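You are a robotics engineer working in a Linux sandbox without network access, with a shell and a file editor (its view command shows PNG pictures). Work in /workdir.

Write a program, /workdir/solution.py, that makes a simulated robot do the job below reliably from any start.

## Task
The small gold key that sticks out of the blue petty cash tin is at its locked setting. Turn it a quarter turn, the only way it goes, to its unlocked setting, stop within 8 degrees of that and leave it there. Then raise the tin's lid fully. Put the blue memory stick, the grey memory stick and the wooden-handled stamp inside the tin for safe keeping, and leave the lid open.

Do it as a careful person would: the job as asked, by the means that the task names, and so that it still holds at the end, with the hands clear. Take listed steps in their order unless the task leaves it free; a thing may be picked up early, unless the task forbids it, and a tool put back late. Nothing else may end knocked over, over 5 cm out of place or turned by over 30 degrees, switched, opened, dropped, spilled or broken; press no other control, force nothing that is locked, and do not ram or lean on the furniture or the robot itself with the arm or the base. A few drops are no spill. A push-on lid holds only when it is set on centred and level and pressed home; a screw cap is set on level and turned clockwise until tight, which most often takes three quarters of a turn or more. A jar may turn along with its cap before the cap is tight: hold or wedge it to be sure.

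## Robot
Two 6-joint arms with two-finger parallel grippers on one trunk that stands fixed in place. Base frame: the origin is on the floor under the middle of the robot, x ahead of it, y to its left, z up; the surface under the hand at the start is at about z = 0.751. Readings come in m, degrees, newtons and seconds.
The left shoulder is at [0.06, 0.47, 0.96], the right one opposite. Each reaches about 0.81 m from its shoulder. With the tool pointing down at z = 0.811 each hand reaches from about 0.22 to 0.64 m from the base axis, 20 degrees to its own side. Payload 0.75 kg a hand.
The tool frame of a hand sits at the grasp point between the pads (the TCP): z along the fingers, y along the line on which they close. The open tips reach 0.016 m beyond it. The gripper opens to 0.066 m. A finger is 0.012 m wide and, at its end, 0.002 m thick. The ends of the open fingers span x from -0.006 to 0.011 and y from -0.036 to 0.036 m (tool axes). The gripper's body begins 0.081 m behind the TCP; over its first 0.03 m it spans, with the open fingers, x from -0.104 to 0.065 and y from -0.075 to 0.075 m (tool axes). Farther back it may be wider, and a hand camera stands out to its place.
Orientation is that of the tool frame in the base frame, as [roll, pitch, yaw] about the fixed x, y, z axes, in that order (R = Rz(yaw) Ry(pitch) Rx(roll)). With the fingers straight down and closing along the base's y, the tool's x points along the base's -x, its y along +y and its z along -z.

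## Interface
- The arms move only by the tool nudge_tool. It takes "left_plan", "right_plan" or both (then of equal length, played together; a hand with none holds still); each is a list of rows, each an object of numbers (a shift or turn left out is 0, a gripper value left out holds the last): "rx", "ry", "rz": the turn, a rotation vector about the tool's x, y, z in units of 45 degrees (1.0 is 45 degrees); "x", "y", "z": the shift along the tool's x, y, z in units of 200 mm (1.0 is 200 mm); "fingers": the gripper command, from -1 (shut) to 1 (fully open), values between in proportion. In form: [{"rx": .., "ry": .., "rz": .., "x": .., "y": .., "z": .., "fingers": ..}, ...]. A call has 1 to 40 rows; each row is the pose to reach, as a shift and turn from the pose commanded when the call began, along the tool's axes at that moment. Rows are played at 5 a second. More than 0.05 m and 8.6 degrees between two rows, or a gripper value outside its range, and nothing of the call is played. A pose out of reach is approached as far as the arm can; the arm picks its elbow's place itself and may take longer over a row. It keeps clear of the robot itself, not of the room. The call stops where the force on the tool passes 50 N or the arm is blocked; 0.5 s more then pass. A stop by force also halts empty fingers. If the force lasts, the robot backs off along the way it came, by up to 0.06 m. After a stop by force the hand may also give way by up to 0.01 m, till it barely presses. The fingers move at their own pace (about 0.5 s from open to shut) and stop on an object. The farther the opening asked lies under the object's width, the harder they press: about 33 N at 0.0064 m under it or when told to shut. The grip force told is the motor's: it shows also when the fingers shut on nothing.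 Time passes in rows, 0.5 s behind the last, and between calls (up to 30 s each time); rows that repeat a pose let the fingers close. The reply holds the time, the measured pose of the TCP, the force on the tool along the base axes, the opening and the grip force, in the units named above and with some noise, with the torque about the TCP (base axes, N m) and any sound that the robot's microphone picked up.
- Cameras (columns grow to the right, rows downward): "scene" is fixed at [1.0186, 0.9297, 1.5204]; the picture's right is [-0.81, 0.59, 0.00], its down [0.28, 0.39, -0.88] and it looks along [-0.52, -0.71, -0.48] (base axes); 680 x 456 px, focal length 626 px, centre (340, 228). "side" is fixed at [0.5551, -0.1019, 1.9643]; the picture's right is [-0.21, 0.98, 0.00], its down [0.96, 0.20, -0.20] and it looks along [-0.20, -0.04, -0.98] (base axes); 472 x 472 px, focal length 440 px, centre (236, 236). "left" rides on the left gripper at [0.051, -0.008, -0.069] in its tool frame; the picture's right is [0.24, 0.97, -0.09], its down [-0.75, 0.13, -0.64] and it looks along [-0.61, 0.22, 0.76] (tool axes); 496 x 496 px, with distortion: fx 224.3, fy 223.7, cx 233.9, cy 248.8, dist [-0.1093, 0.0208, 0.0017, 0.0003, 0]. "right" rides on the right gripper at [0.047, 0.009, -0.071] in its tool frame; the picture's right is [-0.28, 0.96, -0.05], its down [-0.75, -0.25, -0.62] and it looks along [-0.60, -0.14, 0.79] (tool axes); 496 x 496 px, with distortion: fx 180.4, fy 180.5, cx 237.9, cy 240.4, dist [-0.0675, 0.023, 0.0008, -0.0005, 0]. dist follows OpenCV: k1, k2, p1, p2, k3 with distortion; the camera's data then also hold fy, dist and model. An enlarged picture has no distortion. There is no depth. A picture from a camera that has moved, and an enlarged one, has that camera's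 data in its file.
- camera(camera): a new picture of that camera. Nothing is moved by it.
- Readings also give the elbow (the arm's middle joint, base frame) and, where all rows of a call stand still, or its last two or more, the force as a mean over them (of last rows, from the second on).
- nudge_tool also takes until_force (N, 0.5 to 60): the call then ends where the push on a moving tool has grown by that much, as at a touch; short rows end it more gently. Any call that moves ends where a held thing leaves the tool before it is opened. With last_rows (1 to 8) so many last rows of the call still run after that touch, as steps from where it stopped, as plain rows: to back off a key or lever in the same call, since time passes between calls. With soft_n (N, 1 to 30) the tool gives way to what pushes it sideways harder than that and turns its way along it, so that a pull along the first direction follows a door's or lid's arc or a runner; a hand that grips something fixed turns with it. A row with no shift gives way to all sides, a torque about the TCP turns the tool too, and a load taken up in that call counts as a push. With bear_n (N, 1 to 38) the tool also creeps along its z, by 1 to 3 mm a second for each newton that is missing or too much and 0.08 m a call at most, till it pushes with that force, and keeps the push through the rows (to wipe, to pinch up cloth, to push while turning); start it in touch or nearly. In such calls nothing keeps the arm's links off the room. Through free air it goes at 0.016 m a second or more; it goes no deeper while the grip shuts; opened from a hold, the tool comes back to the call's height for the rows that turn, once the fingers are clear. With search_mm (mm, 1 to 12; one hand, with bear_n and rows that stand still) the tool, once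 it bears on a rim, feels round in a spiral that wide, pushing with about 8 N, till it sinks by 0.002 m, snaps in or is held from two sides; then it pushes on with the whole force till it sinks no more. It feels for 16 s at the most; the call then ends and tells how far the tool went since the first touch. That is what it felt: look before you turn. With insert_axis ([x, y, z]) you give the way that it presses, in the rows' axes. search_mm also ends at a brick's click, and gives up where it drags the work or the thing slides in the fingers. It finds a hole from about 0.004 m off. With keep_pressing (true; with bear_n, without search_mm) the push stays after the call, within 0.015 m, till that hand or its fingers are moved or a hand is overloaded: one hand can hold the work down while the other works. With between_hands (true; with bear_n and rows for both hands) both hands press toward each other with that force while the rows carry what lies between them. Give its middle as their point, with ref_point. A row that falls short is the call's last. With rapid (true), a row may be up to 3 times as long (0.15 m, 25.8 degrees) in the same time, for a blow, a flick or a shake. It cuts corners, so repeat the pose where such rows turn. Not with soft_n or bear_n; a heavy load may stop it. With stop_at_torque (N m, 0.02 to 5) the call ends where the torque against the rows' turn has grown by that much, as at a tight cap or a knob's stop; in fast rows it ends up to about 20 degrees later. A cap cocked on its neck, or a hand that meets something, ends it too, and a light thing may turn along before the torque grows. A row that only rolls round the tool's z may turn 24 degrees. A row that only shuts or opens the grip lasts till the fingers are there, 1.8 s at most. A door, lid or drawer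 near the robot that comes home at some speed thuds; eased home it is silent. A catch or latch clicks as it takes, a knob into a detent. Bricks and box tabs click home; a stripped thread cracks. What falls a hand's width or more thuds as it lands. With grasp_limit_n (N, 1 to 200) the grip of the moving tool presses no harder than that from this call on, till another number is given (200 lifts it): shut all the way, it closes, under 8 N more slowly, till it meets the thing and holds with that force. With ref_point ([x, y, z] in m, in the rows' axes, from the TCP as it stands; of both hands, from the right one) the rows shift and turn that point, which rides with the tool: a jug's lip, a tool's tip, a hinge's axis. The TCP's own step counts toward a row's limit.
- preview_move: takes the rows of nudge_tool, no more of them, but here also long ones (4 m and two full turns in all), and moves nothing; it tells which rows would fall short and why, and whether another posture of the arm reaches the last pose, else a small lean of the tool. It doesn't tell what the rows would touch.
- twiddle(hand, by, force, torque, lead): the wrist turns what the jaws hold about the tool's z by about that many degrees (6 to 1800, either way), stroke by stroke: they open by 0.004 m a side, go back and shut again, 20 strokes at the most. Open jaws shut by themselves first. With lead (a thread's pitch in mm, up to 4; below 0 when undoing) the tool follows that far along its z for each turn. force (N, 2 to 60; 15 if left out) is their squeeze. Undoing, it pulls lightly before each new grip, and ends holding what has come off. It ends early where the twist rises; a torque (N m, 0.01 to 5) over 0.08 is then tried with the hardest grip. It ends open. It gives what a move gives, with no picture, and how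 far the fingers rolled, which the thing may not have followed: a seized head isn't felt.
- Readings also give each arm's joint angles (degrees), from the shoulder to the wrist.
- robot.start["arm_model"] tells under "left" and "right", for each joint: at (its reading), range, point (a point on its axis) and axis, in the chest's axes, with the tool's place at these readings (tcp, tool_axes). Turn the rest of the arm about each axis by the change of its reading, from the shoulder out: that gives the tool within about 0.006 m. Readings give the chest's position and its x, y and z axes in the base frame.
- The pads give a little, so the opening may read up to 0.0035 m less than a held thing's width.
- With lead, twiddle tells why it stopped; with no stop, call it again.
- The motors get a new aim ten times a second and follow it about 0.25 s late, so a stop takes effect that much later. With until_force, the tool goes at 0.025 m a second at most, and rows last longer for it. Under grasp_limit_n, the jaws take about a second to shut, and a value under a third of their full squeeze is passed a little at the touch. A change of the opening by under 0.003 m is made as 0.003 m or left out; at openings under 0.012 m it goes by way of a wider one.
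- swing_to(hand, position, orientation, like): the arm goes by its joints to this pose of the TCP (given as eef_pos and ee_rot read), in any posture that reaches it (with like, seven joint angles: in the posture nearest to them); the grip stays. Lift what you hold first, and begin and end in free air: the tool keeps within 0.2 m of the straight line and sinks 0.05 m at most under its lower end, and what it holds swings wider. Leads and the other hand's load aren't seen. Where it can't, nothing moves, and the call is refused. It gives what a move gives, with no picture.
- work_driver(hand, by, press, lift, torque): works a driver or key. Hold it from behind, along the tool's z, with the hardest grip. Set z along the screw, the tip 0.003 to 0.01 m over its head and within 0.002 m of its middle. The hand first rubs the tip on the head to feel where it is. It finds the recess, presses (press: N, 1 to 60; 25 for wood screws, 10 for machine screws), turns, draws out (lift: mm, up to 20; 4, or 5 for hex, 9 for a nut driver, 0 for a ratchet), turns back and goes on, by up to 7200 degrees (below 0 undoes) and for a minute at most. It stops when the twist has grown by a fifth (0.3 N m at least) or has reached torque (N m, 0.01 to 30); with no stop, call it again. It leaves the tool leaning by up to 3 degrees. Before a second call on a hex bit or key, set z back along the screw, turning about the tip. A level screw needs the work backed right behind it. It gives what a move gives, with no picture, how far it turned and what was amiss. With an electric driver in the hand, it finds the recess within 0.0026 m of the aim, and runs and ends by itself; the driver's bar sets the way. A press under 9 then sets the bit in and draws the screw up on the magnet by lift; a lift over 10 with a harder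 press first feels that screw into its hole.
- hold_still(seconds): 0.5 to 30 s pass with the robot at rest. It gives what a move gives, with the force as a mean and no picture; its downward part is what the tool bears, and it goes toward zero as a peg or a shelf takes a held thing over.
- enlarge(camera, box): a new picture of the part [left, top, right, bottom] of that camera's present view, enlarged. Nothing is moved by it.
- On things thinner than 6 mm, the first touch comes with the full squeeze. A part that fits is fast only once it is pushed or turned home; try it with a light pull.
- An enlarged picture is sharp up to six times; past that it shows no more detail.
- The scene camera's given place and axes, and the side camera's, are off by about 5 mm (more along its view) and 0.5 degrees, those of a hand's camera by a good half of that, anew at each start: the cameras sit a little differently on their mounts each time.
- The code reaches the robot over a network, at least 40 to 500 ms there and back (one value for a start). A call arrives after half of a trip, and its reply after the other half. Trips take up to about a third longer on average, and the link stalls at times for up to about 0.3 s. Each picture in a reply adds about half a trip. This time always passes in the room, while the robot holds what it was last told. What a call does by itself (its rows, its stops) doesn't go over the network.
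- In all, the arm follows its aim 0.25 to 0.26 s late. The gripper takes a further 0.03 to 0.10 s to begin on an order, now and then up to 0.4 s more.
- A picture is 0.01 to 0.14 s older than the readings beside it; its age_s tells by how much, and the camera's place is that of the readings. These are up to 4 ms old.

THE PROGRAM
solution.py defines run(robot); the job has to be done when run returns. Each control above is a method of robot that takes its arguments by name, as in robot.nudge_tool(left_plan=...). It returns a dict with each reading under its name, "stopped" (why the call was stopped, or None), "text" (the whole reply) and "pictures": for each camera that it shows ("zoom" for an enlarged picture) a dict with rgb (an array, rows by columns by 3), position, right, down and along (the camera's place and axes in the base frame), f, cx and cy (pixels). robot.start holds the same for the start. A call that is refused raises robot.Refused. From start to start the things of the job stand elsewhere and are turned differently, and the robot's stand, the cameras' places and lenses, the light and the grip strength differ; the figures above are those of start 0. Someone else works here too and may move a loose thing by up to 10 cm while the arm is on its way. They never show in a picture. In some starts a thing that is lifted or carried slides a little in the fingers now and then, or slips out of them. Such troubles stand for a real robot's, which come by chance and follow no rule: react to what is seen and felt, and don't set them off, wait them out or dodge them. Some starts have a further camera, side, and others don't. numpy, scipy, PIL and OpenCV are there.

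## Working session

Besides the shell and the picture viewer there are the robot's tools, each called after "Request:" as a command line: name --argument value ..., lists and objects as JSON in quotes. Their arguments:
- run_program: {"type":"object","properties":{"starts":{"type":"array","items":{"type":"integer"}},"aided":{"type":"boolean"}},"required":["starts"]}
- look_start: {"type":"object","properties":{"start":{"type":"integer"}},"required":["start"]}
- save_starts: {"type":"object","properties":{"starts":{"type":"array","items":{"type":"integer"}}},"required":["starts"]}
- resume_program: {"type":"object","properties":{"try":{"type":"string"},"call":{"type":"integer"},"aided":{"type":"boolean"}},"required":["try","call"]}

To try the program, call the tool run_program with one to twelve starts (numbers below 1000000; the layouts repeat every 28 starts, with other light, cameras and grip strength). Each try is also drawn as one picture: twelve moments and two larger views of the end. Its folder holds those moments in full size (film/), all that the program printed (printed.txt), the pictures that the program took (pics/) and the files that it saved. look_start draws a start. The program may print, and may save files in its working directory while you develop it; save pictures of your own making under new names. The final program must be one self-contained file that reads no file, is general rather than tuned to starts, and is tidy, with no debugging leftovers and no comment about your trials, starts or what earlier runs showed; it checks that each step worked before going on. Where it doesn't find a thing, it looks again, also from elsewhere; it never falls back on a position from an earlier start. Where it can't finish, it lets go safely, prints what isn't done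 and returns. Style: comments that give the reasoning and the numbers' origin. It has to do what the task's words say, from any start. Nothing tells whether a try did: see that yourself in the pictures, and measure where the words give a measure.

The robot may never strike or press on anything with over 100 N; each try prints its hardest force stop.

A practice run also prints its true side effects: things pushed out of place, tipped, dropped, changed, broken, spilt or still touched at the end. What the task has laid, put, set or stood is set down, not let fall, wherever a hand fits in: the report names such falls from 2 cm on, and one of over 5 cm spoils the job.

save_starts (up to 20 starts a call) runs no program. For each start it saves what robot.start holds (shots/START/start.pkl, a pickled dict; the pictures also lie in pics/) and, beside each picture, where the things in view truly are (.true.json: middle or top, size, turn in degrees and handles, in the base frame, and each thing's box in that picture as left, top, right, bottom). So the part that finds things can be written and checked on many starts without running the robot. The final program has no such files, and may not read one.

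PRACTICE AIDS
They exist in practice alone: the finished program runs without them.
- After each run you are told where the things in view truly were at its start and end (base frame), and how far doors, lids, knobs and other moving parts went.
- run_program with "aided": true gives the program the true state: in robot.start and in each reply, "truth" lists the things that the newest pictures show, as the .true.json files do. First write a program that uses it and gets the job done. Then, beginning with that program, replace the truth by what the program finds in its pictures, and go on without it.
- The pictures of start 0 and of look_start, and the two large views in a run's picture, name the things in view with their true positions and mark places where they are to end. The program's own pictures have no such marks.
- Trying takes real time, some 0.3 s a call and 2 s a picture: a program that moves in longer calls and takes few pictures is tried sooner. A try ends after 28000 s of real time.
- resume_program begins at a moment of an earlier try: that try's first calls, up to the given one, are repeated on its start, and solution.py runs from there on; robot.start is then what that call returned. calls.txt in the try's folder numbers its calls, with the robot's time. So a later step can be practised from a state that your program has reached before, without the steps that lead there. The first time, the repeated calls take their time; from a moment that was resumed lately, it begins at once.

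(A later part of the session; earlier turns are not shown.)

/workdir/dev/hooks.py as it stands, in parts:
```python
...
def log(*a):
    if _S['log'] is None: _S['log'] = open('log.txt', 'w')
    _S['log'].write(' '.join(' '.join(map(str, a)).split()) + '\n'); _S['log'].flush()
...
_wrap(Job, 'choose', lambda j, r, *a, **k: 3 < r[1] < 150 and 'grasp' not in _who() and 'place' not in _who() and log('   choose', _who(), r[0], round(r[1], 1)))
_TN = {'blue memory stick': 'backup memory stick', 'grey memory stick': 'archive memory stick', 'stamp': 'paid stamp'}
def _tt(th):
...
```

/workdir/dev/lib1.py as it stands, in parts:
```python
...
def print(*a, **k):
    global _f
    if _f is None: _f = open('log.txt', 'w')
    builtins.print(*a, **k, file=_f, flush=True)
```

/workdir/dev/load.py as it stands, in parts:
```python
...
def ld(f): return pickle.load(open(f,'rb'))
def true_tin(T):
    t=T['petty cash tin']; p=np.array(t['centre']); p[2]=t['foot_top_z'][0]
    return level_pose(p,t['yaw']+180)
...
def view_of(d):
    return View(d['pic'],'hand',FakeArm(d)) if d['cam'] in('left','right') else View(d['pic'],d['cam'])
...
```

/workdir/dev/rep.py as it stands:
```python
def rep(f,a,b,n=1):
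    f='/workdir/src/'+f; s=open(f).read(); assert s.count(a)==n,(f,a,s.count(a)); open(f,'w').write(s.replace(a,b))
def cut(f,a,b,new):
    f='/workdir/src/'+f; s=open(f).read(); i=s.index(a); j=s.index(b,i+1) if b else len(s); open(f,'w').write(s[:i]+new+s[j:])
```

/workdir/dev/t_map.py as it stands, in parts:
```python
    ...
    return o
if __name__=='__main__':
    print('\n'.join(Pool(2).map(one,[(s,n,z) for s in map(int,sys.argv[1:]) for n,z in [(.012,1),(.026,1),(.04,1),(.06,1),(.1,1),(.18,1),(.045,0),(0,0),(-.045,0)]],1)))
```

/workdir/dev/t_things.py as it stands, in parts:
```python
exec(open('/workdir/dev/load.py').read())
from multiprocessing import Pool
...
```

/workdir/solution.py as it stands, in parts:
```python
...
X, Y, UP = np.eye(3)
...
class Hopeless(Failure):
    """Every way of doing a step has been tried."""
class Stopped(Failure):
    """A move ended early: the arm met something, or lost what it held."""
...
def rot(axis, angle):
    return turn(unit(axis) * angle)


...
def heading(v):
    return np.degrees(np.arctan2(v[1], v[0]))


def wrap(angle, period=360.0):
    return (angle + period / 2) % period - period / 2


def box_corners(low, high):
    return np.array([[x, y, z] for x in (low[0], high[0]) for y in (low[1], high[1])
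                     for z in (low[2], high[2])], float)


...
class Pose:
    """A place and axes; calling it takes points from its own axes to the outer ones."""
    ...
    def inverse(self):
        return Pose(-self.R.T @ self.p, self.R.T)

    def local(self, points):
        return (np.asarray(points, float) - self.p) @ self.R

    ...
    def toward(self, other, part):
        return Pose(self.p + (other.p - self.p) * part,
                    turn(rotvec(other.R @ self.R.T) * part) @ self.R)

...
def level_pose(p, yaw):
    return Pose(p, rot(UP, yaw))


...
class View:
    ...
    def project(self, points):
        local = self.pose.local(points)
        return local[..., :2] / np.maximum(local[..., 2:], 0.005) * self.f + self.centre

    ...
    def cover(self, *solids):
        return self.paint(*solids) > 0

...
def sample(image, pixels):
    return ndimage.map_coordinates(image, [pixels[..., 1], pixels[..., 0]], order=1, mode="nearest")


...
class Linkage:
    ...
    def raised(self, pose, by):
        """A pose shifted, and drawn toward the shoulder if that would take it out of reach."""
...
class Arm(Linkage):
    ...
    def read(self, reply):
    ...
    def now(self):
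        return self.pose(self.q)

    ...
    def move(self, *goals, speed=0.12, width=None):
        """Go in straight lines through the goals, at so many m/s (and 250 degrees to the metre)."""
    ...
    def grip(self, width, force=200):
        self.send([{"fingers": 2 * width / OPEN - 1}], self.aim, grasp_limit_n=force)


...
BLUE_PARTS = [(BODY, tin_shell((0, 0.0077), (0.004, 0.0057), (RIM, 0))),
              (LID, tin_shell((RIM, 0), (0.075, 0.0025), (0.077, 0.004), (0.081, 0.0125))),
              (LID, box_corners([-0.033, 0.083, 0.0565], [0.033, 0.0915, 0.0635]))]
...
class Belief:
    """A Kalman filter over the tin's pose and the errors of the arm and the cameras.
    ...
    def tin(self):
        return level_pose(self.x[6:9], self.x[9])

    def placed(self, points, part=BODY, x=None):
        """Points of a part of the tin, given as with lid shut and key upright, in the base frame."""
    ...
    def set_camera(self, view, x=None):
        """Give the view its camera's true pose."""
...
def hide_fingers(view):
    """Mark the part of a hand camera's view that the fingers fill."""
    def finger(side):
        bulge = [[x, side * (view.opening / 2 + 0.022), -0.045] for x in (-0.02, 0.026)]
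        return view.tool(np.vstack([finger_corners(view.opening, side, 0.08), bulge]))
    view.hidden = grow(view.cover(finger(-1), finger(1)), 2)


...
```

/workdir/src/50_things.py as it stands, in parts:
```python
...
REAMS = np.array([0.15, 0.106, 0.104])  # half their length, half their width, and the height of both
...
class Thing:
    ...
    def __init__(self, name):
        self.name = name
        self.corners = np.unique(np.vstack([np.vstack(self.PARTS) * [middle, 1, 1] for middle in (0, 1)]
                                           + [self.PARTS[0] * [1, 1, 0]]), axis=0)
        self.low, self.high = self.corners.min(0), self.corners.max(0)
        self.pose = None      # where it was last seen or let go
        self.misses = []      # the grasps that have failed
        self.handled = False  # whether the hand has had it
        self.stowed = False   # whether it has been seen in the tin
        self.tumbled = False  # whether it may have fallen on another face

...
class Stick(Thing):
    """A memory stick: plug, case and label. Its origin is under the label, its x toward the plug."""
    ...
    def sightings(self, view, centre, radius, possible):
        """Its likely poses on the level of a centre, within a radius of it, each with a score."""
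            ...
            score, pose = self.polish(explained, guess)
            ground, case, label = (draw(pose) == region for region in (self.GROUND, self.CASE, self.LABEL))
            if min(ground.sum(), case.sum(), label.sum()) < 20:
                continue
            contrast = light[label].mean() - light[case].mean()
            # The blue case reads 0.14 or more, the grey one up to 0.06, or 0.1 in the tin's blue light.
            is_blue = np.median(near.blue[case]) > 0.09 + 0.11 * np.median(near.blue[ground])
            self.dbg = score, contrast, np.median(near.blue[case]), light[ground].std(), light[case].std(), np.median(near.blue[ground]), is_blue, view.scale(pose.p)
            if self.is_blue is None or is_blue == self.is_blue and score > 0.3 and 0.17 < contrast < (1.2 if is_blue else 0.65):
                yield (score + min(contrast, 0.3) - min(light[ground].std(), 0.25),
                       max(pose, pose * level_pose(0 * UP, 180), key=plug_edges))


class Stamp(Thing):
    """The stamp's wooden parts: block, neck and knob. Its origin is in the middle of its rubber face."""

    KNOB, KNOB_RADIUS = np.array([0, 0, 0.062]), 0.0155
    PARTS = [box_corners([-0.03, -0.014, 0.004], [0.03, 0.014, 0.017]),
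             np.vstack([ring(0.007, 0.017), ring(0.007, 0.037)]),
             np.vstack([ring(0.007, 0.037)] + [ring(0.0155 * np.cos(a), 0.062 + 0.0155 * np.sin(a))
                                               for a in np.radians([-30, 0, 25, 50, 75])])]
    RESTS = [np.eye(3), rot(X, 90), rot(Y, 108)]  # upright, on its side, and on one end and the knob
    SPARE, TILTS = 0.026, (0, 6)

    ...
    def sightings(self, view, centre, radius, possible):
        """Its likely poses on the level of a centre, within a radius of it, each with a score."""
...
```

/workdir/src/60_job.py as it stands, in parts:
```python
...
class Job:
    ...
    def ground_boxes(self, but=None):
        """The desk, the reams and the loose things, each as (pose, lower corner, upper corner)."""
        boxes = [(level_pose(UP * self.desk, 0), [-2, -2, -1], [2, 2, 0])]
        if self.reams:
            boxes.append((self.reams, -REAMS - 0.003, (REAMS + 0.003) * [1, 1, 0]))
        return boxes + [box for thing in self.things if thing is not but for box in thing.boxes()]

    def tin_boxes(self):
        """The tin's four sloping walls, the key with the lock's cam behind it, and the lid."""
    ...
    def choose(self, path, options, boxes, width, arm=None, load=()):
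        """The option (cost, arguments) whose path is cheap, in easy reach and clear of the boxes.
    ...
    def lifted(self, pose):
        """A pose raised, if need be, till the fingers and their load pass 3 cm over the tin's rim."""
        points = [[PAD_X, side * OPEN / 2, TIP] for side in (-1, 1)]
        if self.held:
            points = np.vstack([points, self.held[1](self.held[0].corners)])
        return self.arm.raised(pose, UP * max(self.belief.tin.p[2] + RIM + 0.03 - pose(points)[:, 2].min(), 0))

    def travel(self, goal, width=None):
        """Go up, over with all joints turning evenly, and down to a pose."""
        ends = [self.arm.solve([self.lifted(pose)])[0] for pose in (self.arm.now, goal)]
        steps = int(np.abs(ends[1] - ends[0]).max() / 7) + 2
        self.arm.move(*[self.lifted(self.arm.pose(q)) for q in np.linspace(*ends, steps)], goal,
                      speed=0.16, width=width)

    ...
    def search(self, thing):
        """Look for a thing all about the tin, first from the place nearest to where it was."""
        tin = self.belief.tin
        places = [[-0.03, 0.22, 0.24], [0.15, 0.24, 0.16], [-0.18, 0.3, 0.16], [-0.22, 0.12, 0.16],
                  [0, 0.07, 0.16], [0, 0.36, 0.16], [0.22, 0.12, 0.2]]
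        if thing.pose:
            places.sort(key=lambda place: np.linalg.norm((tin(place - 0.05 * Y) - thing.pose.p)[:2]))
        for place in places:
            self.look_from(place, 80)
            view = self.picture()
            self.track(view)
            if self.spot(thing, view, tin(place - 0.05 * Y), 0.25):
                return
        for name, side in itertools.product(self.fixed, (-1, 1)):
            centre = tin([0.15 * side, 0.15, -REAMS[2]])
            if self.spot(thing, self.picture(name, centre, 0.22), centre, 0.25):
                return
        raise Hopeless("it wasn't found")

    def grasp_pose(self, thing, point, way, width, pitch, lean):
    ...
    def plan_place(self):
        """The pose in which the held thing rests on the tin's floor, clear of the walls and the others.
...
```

```bash
cd /workdir && cat > /tmp/e.py <<'E'
exec(open('/workdir/dev/rep.py').read())
cut('50_things.py','''            if self.is_blue is None or''','''

class Stamp''','''            labelled = 0.17 < contrast < (1.2 if is_blue else 0.65)
            if self.is_blue is None or is_blue == self.is_blue and score > 0.3 and (labelled or self.tumbled and abs(contrast) < 0.17):
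                yield (score + labelled * min(contrast, 0.3) - min(light[ground].std(), 0.25),
                       max(pose, pose * level_pose(0 * UP, 180), key=plug_edges))
''')
rep('60_job.py','''        raise Hopeless("it wasn't found")
''','''        if thing.tumbled:
            raise Hopeless("it wasn't found")
        thing.tumbled = True
        self.search(thing)
''')
rep('50_things.py','whether it may have fallen on another face','whether it may lie on another face')
E
python /tmp/e.py; cat > dev/drop.py <<'E'

# ---- practice only: let things fall, to exercise the recovery
_rng = np.random.default_rng()
_DROPS = {'blue memory stick': 2, 'grey memory stick': 2, 'stamp': 1}
_put_in = Job.put_in
def _dropping(j):
    th = j.held[0]; arm = j.arm
    if not _DROPS[th.name]: return _put_in(j)
    _DROPS[th.name] -= 1
    over_tin = _DROPS[th.name] == 0 and _rng.random() < .6
    pose = j.lifted(j.plan_place()[0]) if over_tin else arm.raised(j.held[2], UP * .1)
    if th is not j.stamp: pose = arm.raised(pose, UP * (.035 if over_tin else .09))
    j.travel(pose)
    axis = (arm.now * j.held[1]).R[:, 0]
    for a in ((80, -80, 65, -65, 50, -50) if th is not j.stamp else (15, -15)):
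        p = Pose(arm.now.p, rot(axis, a) @ arm.now.R)
        if j.choose(lambda: [arm.now, arm.now.toward(p, .5), p], [(0, ())], j.ground_boxes(th) + j.tin_boxes(), .03)[1] < 30:
            arm.move(p, speed=.16); break
    log('DROP', th.name, over_tin, a)
    arm.grip(.045); arm.move(pose, speed=.16, width=0)
    raise Stopped('dropped for practice')
Job.put_in = _dropping
E
cat > dev/t_down.py <<'E'
exec(open('/workdir/dev/load.py').read())
from multiprocessing import Pool
def one(f):
    d=ld(f); b=Belief(); b.x=d['x']; v=b.set_camera(view_of(d))
    if v.kind=='hand': hide_fingers(v)
    T={k[0]:d['truth'][k] for k in('backup memory stick','archive memory stick') if k in d['truth']}
    if T: M=b.tin*true_tin(d['truth']).inverse()
    K=Stick('s',None); K.tumbled=True; S=[]; tin=b.tin
    blocked=v.cover(tin(box_corners(-REAMS,REAMS*[1,1,0])-[0,.02,0]),*[b.placed(c,p) for p,c in BLUE_PARTS]); it=lambda P:np.all(np.abs(tin.local(P)[...,:2])<[.115,.074],-1)
    for c,r,po in [(tin([0,.15,-.104]),.3,lambda P:(sample(blocked.view(np.uint8),v.project(P)[None])[0]==0)&~it(P)),(tin([0,0,.004]),.14,it)]:
        for s,p in K.sightings(v,c,r,po): S.append((s,p,K.dbg))
    o=f"{f.split('start')[1][:-4]:8}"; seen=[]
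    for s,p,(e_,l,bl,g,cs,G,ib,sc,*more) in sorted(S,key=lambda s:-s[0]):
        k=min(T,key=lambda k:np.linalg.norm(M(T[k]['centre'])-p.p),default='?')
        if T and (np.linalg.norm(M(T[k]['centre'])-p.p)>.022 or abs(wrap(heading(p.R[:,0])-T[k]['yaw']-90,180))>20): k='X'
        if (s<.35 and k in 'X?') or any(np.linalg.norm(p.p-q)<.015 for q in seen): continue
        seen.append(p.p)
        if k in 'ab' and l>.17: o+=f" | {k}^{s:.2f}"; continue
        o+=f" | {k} {s:.2f} R{e_:.2f} {(tin.local(p.p)*100).round().astype(int)} L{l:.2f} b{bl:.2f}{'B' if ib else ''} g{g:.2f} S{sc:.0f} "+' '.join(f'{m:.2f}' for m in more)
    return ' '.join(o.replace('0.','.').split())
if __name__=='__main__':
    for o in Pool(2).map(one,sys.argv[1:]): print(o)
E
OMP_NUM_THREADS=1 python dev/t_down.py runs/047_start25/v1[4-9].pkl runs/047_start25/v2[0-4].pkl runs/043_start25/v1[7-9].pkl; cat src/*.py dev/hooks.py dev/drop.py > solution.py
```

```text
25/v14 | ? .92 R.66 [ 16 18 -10] L.35 b.02 g.03 S534 | ? .86 R.90 [-10 12 -10] L.03 b.28B g.04 S511 | ? .53 R.65 [-30 16 -10] L.02 b.01 g.11 S597 | ? .41 R.43 [ -2 9 -10] L-.01 b-.01 g.02 S475 | ? .41 R.42 [ 6 9 -10] L-.02 b-.01 g.02 S466 | ? .41 R.43 [ 0 9 -10] L-.01 b-.01 g.02 S473 | ? .39 R.40 [ 11 9 -10] L-.01 b-.01 g.02 S459 | ? .38 R.46 [13 3 0] L-.01 b.38B g.08 S492
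25/v15 | ? .90 R.63 [ 16 18 -10] L.30 b.02 g.03 S513 | ? .82 R.86 [-11 12 -10] L.04 b.27B g.05 S490 | ? .54 R.60 [ 5 -1 0] L.01 b.06 g.07 S447 | ? .45 R.56 [-30 25 -10] L.01 b.01 g.11 S696 | ? .44 R.55 [-27 34 -10] L-.07 b.02 g.10 S877 | ? .44 R.47 [ 7 34 -10] L-.15 b.00 g.03 S767 | ? .42 R.45 [-23 28 -10] L-.02 b-.01 g.03 S730 | ? .38 R.41 [ -4 9 -10] L-.00 b-.02 g.03 S460 | ? .35 R.41 [-1 -2 0] L-.04 b.28B g.06 S448
25/v16 | ? .85 R.89 [-10 12 -10] L.06 b.29B g.03 S711 | ? .48 R.52 [-17 -8 -10] L-.05 b-.01 g.04 S470 | ? .48 R.52 [-17 -6 -10] L-.04 b-.01 g.04 S487 | ? .43 R.46 [ 10 10 -10] L-.07 b-.00 g.03 S627 | ? .42 R.48 [11 4 0] L-.02 b.35B g.06 S687 | ? .42 R.47 [11 1 0] L-.04 b.34B g.06 S636 | ? .41 R.47 [-17 6 -10] L-.01 b-.01 g.06 S629 | ? .41 R.45 [ 4 10 -10] L-.03 b-.00 g.03 S639 | ? .41 R.44 [ 7 10 -10] L-.06 b-.00 g.03 S633 | ? .40 R.44 [ -2 10 -10] L-.07 b-.00 g.04 S651 | ? .39 R.43 [ 3 10 -10] L-.07 b-.00 g.03 S642 | ? .38 R.55 [-31 14 -10] L.03 b.01 g.17 S825
25/v17 | ? .81 R.57 [ 16 17 -10] L.27 b.02 g.03 S473 | ? .57 R.61 [ 6 -2 0] L.01 b.17B g.04 S413 | ? .52 R.59 [-6 -2 0] L.00 b.14B g.07 S423 | ? .40 R.47 [-9 -2 0] L-.04 b.32B g.08 S425 | ? .38 R.46 [ 0 34 -10] L-.02 b-.00 g.08 S704 | ? .38 R.41 [ 11 9 -10] L-.03 b-.01 g.03 S418 | ? .38 R.53 [-30 17 -10] L.03 b.01 g.15 S527 | ? .38 R.52 [-30 21 -10] L.02 b.01 g.14 S574 | ? .37 R.41 [ 0 -2 0] L-.07 b.31B g.04 S417
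25/v18 | ? .51 R.56 [ -6 9 -10] L-.02 b-.00 g.05 S915 | ? .45 R.50 [ -3 10 -10] L-.03 b-.00 g.04 S884 | ? .41 R.46 [ -1 10 -10] L-.02 b-.00 g.05 S866 | ? .39 R.45 [ 12 9 -10] L-.09 b-.00 g.05 S759 | ? .37 R.43 [9 1 0] L.02 b.34B g.06 S730
25/v19 | ? 1.00 R.73 [ 15 18 -10] L.34 b.03 g.03 S756 | ? .52 R.54 [ -8 9 -10] L-.05 b-.01 g.02 S844 | ? .51 R.53 [ -3 9 -10] L-.03 b-.00 g.02 S778 | ? .50 R.52 [ -7 9 -10] L-.03 b-.01 g.02 S821 | ? .50 R.52 [ 4 9 -10] L-.03 b-.00 g.02 S694 | ? .50 R.52 [ 9 9 -10] L-.03 b-.01 g.02 S651 | ? .48 R.50 [ 0 9 -10] L-.03 b-.00 g.02 S743 | ? .45 R.47 [ 10 9 -10] L-.03 b-.01 g.02 S636
25/v20
25/v21 | ? .92 R.66 [ 15 18 -10] L.31 b.03 g.04 S1027 | ? .75 R.83 [-11 12 -10] L.04 b.30B g.08 S1002 | ? .66 R.72 [ 7 34 -10] L-.03 b.02 g.06 S1265 | ? .63 R.70 [ 6 34 -10] L-.04 b.02 g.06 S1269 | ? .50 R.52 [ 1 10 -10] L-.05 b-.01 g.02 S964 | ? .47 R.49 [ 3 10 -10] L-.04 b-.01 g.02 S962 | ? .40 R.43 [ 11 10 -10] L-.05 b-.02 g.03 S951 | ? .39 R.52 [-32 -14 -10] L.02 b-.02 g.12 S807
25/v22 | ? .75 R.83 [-11 12 -10] L.07 b.30B g.08 S1046 | ? .61 R.67 [ 12 34 -10] L-.04 b.02 g.07 S1311 | ? .60 R.67 [ 31 35 -10] L-.03 b.02 g.07 S1272 | ? .58 R.65 [ 17 35 -10] L-.04 b.02 g.07 S1299 | ? .55 R.63 [ 28 35 -10] L-.03 b.02 g.08 S1277 | ? .51 R.60 [ 15 17 -10] L.06 b.00 g.09 S1065 | ? .50 R.53 [ 10 10 -10] L-.05 b-.01 g.02 S994 | ? .45 R.48 [ -4 10 -10] L-.03 b-.01 g.03 S1012 | ? .44 R.46 [ 8 10 -10] L-.03 b-.01 g.02 S996
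25/v23 | ? .79 R.86 [-21 25 -10] L-.09 b-.02 g.07 S1049
25/v24 | ? .95 R.69 [ 14 16 -10] L.36 b.03 g.04 S1070 | ? .56 R.32 [ 12 16 -10] L.30 b.00 g.06 S1071
25/v17 | a^.93 | a^.50 | X .39 R.45 [ -2 10 -10] L.00 b-.00 g.06 S889 | X .37 R.43 [ 11 10 -10] L-.05 b-.00 g.06 S720 | a .05 R.16 [ 16 17 -10] L-.02 b.01 g.12 S819
25/v18 | a^.91 | X .55 R.66 [-30 16 -10] L.01 b.01 g.10 S595 | X .42 R.44 [ -3 9 -10] L-.01 b-.01 g.02 S480 | X .40 R.42 [ 6 9 -10] L-.01 b-.01 g.02 S471 | X .40 R.42 [ -8 9 -10] L-.04 b-.01 g.03 S490 | X .39 R.42 [ -6 9 -10] L-.01 b-.01 g.03 S484 | X .39 R.47 [12 3 0] L-.00 b.38B g.08 S501 | X .38 R.40 [ 12 9 -10] L-.01 b-.02 g.02 S464 | X .36 R.39 [-10 9 -10] L-.02 b-.01 g.03 S488
25/v19 | X .46 R.50 [-17 -9 -10] L-.04 b-.01 g.04 S468 | X .43 R.46 [ 11 10 -10] L-.07 b-.00 g.03 S631 | X .43 R.52 [-7 -9 0] L.03 b.37B g.09 S553 | X .43 R.48 [11 1 0] L-.05 b.33B g.05 S652 | X .42 R.45 [ 6 10 -10] L-.08 b-.00 g.03 S640 | X .41 R.47 [10 4 0] L-.02 b.35B g.06 S693 | X .40 R.47 [-17 5 -10] L-.01 b-.01 g.07 S624 | X .39 R.43 [ 4 10 -10] L-.05 b-.00 g.03 S644 | X .38 R.42 [ -5 9 -10] L-.06 b-.00 g.04 S662 | X .38 R.41 [ -2 9 -10] L-.05 b-.00 g.04 S655 | X .37 R.42 [ -8 9 -10] L-.05 b-.00 g.05 S667 | b .06 R.18 [-1 4 0] L-.13 b.32B g.12 S735 | b -.13 R.08 [1 4 0] L.05 b.32B g.21 S735
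```

Request:
run_program --starts '[0,22,46,9]' --aided true

```text
start 0: the program ran to its end; ended at 310 s after 171 calls; force stops 0; side effects: backup stick was dropped, not set down; archive stick was dropped, not set down; backup memory stick was let fall 11 cm into its place; archive memory stick was let fall 18 cm into its place; picture: runs/048_start0/film.png
truly, at the start (base frame, m): petty cash tin lock middle [0.529, 0.09, 0.889], turned to 0.0 degrees (shut 0.0, open 90.0); petty cash tin lid middle [0.535, 0.02, 0.931], turned to -0.0 degrees (shut 0.0, open 105.0); backup memory stick middle [0.429, 0.224, 0.755], turned 93.0 degrees; archive memory stick middle [0.678, 0.212, 0.755], turned 91.0 degrees; petty cash tin middle [0.535, 0.017, 0.881], turned -174.0 degrees; paid stamp middle [0.303, 0.22, 0.79], turned 86.0 degrees; petty cash key middle [0.527, 0.108, 0.888], turned -174.0 degrees; laptop lid middle [0.553, -0.583, 0.876], turned to 116.3 degrees (shut 0.0, open 116.0)
truly, at the end (base frame, m): petty cash tin lock middle [0.529, 0.09, 0.887], turned to 89.9 degrees (shut 0.0, open 90.0); petty cash tin lid middle [0.545, -0.113, 0.989], turned to 105.0 degrees (shut 0.0, open 105.0); backup memory stick middle [0.473, -0.052, 0.863], turned 82.0 degrees; cash box top [0.534, 0.017, 0.859], turned -175.0 degrees; archive memory stick middle [0.794, 0.135, 0.755], turned 174.0 degrees; petty cash tin middle [0.534, 0.017, 0.881], turned -175.0 degrees; paid stamp middle [0.49, 0.006, 0.876], turned 6.0 degrees; petty cash key middle [0.526, 0.108, 0.888], turned 11.0 degrees; coin middle [0.447, 0.039, 0.86], turned 13.0 degrees; coin middle [0.567, 0.045, 0.86], turned -128.0 degrees; coin middle [0.552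, -0.008, 0.86], turned 151.0 degrees; coin middle [0.456, -0.017, 0.86], turned -112.0 degrees; coin middle [0.578, -0.001, 0.86], turned 108.0 degrees; ream of paper middle [0.533, 0.002, 0.829], turned -175.0 degrees; coin middle [0.608, -0.004, 0.86], turned 60.0 degrees; lid middle [0.819, 0.279, 0.961], turned 144.0 degrees
truly, parts that move: petty cash tin lock turns from 0 (shut) to 90 (open) degrees: 0 at the start, 0 to 90 on the way, 89.9 at the end; petty cash tin lid turns from 0 (shut) to 105 (open) degrees: -0 at the start, -0 to 105 on the way, 105 at the end; laptop lid turns from 0 (shut) to 116 (open) degrees: 116.3 at the start, 116.3 to 116.3 on the way, 116.3 at the end; calculator equals key slides from 0 (shut) to 2 (open) mm: -0 at the start, -0 to -0 on the way, -0 at the end
Leaving the grey memory stick: it couldn't be put in.
Not done: putting the grey memory stick into the tin.

start 22: the program ran to its end; ended at 306 s after 156 calls; force stops 0; side effects: backup stick was dropped, not set down; stamp was dropped, not set down; backup memory stick was let fall 11 cm into its place; paid stamp was let fall 10 cm into its place; picture: runs/048_start22/film.png
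truly, at the start (base frame, m): petty cash tin lock middle [0.495, 0.075, 0.885], turned to 0.0 degrees (shut 0.0, open 90.0); petty cash tin lid middle [0.483, 0.005, 0.927], turned to -0.0 degrees (shut 0.0, open 105.0); backup memory stick middle [0.387, 0.142, 0.751], turned 80.0 degrees; archive memory stick middle [0.657, 0.149, 0.751], turned 91.0 degrees; petty cash tin middle [0.482, 0.003, 0.877], turned 171.0 degrees; paid stamp middle [0.336, 0.257, 0.786], turned 23.0 degrees; laptop lid middle [0.42, -0.63, 0.872], turned to 116.3 degrees (shut 0.0, open 116.0); petty cash key middle [0.497, 0.093, 0.884], turned 171.0 degrees
truly, at the end (base frame, m): petty cash tin lock middle [0.498, 0.063, 0.883], turned to 90.0 degrees (shut 0.0, open 90.0); petty cash tin lid middle [0.464, -0.138, 0.985], turned to 105.0 degrees (shut 0.0, open 105.0); backup memory stick middle [0.421, -0.065, 0.864], turned -143.0 degrees; archive memory stick middle [0.727, -0.089, 0.751], turned 110.0 degrees; petty cash tin middle [0.485, -0.01, 0.877], turned 171.0 degrees; paid stamp middle [0.296, 0.156, 0.762], turned 50.0 degrees; petty cash key middle [0.499, 0.08, 0.884], turned -1.0 degrees; coin middle [0.476, -0.033, 0.856], turned 139.0 degrees; coin middle [0.52, -0.035, 0.856], turned 93.0 degrees; laptop lid middle [0.42, -0.63, 0.872], turned to 116.3 degrees (shut 0.0, open 116.0); coin middle [0.551, -0.046, 0.856], turned 46.0 degrees; ream of paper middle [0.472, -0.047, 0.825], turned 178.0 degrees; lid middle [0.87, 0.232, 0.957], turned 81.0 degrees; ream of paper middle [0.472, -0.047, 0.773], turned 176.0 degrees
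truly, parts that move: petty cash tin lock turns from 0 (shut) to 90 (open) degrees: 0 at the start, 0 to 90 on the way, 90 at the end; petty cash tin lid turns from 0 (shut) to 105 (open) degrees: -0 at the start, -0 to 105 on the way, 105 at the end; laptop lid turns from 0 (shut) to 116 (open) degrees: 116.3 at the start, 116.3 to 116.3 on the way, 116.3 at the end; calculator power-off key slides from 0 (shut) to 2 (open) mm: -0 at the start, -0 to -0 on the way, -0 at the end; calculator memory plus key slides from 0 (shut) to 2 (open) mm: -0 at the start, -0 to -0 on the way, -0 at the end
Leaving the stamp: it couldn't be put in.
Not done: putting the stamp into the tin.

start 46: the program ran to its end; ended at 322 s after 148 calls; force stops 0; side effects: backup stick was dropped, not set down; archive stick was dropped, not set down; stamp was dropped, not set down; backup memory stick was let fall 10 cm into its place; archive memory stick was let fall 16 cm into its place; paid stamp was let fall 10 cm into its place; picture: runs/048_start46/film.png
truly, at the start (base frame, m): petty cash tin lock middle [0.525, -0.349, 0.894], turned to 0.0 degrees (shut 0.0, open 90.0); petty cash tin lid middle [0.52, -0.42, 0.936], turned to -0.0 degrees (shut 0.0, open 105.0); backup memory stick middle [0.447, -0.249, 0.759], turned 85.0 degrees; archive memory stick middle [0.697, -0.294, 0.759], turned 89.0 degrees; petty cash tin middle [0.52, -0.422, 0.886], turned 176.0 degrees; paid stamp middle [0.371, -0.281, 0.794], turned -124.0 degrees; petty cash key middle [0.526, -0.331, 0.892], turned 176.0 degrees
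truly, at the end (base frame, m): petty cash tin lock middle [0.536, -0.381, 0.892], turned to 90.0 degrees (shut 0.0, open 90.0); petty cash tin lid middle [0.552, -0.584, 0.994], turned to 105.0 degrees (shut 0.0, open 105.0); backup memory stick middle [0.593, -0.494, 0.868], turned -14.0 degrees; cash box top [0.541, -0.454, 0.863], turned -175.0 degrees; archive memory stick middle [0.479, -0.198, 0.764], turned 156.0 degrees; petty cash tin middle [0.541, -0.454, 0.886], turned -175.0 degrees; paid stamp middle [0.485, -0.462, 0.88], turned -44.0 degrees; petty cash key middle [0.533, -0.364, 0.892], turned 5.0 degrees; coin middle [0.502, -0.427, 0.864], turned -27.0 degrees; coin middle [0.528, -0.425, 0.864], turned -80.0 degrees; coin middle [0.452, -0.435, 0.864], turned 14.0 degrees; coin middle [0.572, -0.425, 0.864], turned -127.0 degrees; coin middle [0.615, -0.415, 0.864], turned -174.0 degrees; coin middle [0.539, -0.482, 0.864], turned 154.0 degrees; coin middle [0.586, -0.465, 0.864], turned 127.0 degrees; ream of paper middle [0.516, -0.461, 0.833], turned 177.0 degrees
truly, parts that move: petty cash tin lock turns from 0 (shut) to 90 (open) degrees: 0 at the start, 0 to 90 on the way, 90 at the end; petty cash tin lid turns from 0 (shut) to 105 (open) degrees: -0 at the start, -0 to 105 on the way, 105 at the end; calculator equals key slides from 0 (shut) to 2 (open) mm: -0 at the start, -0 to -0 on the way, -0 at the end
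Leaving the grey memory stick: it couldn't be put in.
Not done: putting the grey memory stick into the tin.

start 9: the program ran to its end; ended at 261 s after 134 calls; force stops 0; side effects: backup stick was dropped, not set down; backup memory stick was let fall 11 cm into its place; picture: runs/048_start9/film.png
truly, at the start (base frame, m): petty cash tin lock middle [0.438, 0.062, 0.881], turned to 0.0 degrees (shut 0.0, open 90.0); petty cash tin lid middle [0.442, -0.009, 0.923], turned to -0.0 degrees (shut 0.0, open 105.0); backup memory stick middle [0.355, 0.141, 0.746], turned 93.0 degrees; archive memory stick middle [0.606, 0.174, 0.746], turned 92.0 degrees; petty cash tin middle [0.442, -0.011, 0.873], turned -177.0 degrees; paid stamp middle [0.304, 0.214, 0.781], turned 108.0 degrees; petty cash key middle [0.437, 0.08, 0.879], turned -177.0 degrees; laptop lid middle [0.496, -0.616, 0.868], turned to 116.3 degrees (shut 0.0, open 116.0)
truly, at the end (base frame, m): petty cash tin lock middle [0.44, 0.06, 0.879], turned to 90.0 degrees (shut 0.0, open 90.0); petty cash tin lid middle [0.446, -0.144, 0.981], turned to 105.0 degrees (shut 0.0, open 105.0); backup memory stick middle [0.427, -0.069, 0.854], turned -97.0 degrees; archive memory stick middle [0.674, -0.083, 0.746], turned -93.0 degrees; petty cash tin middle [0.441, -0.014, 0.873], turned -178.0 degrees; paid stamp middle [0.304, 0.214, 0.781], turned 108.0 degrees; laptop lid middle [0.496, -0.616, 0.868], turned to 116.3 degrees (shut 0.0, open 116.0); petty cash key middle [0.437, 0.077, 0.879], turned 17.0 degrees
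truly, parts that move: petty cash tin lock turns from 0 (shut) to 90 (open) degrees: 0 at the start, 0 to 90 on the way, 90 at the end; petty cash tin lid turns from 0 (shut) to 105 (open) degrees: -0 at the start, -0 to 105 on the way, 105 at the end; laptop lid turns from 0 (shut) to 116 (open) degrees: 116.3 at the start, 116.3 to 116.3 on the way, 116.3 at the end; calculator divide key slides from 0 (shut) to 2 (open) mm: -0 at the start, -0 to -0 on the way, -0 at the end
Leaving the grey memory stick: it couldn't be put in.
Leaving the stamp: it couldn't be put in.
Giving up: something is in the arm's way.
Not done: putting the grey memory stick into the tin.
Not done: putting the stamp into the tin.
```

```bash
cd /workdir && cat src/*.py dev/hooks.py > solution.py && wc -l src/*.py && ls runs | tail -15
```

```text
  113 src/10_base.py
  131 src/20_view.py
  206 src/30_arm.py
  234 src/40_tin.py
  220 src/50_things.py
  725 src/60_job.py
 1629 total
044_start59
045_start59
046_start25
047_start25
047_start59
047_start60
047_start85
047_start87
047_start89
047_start91
047_start92
048_start0
048_start22
048_start46
048_start9
```

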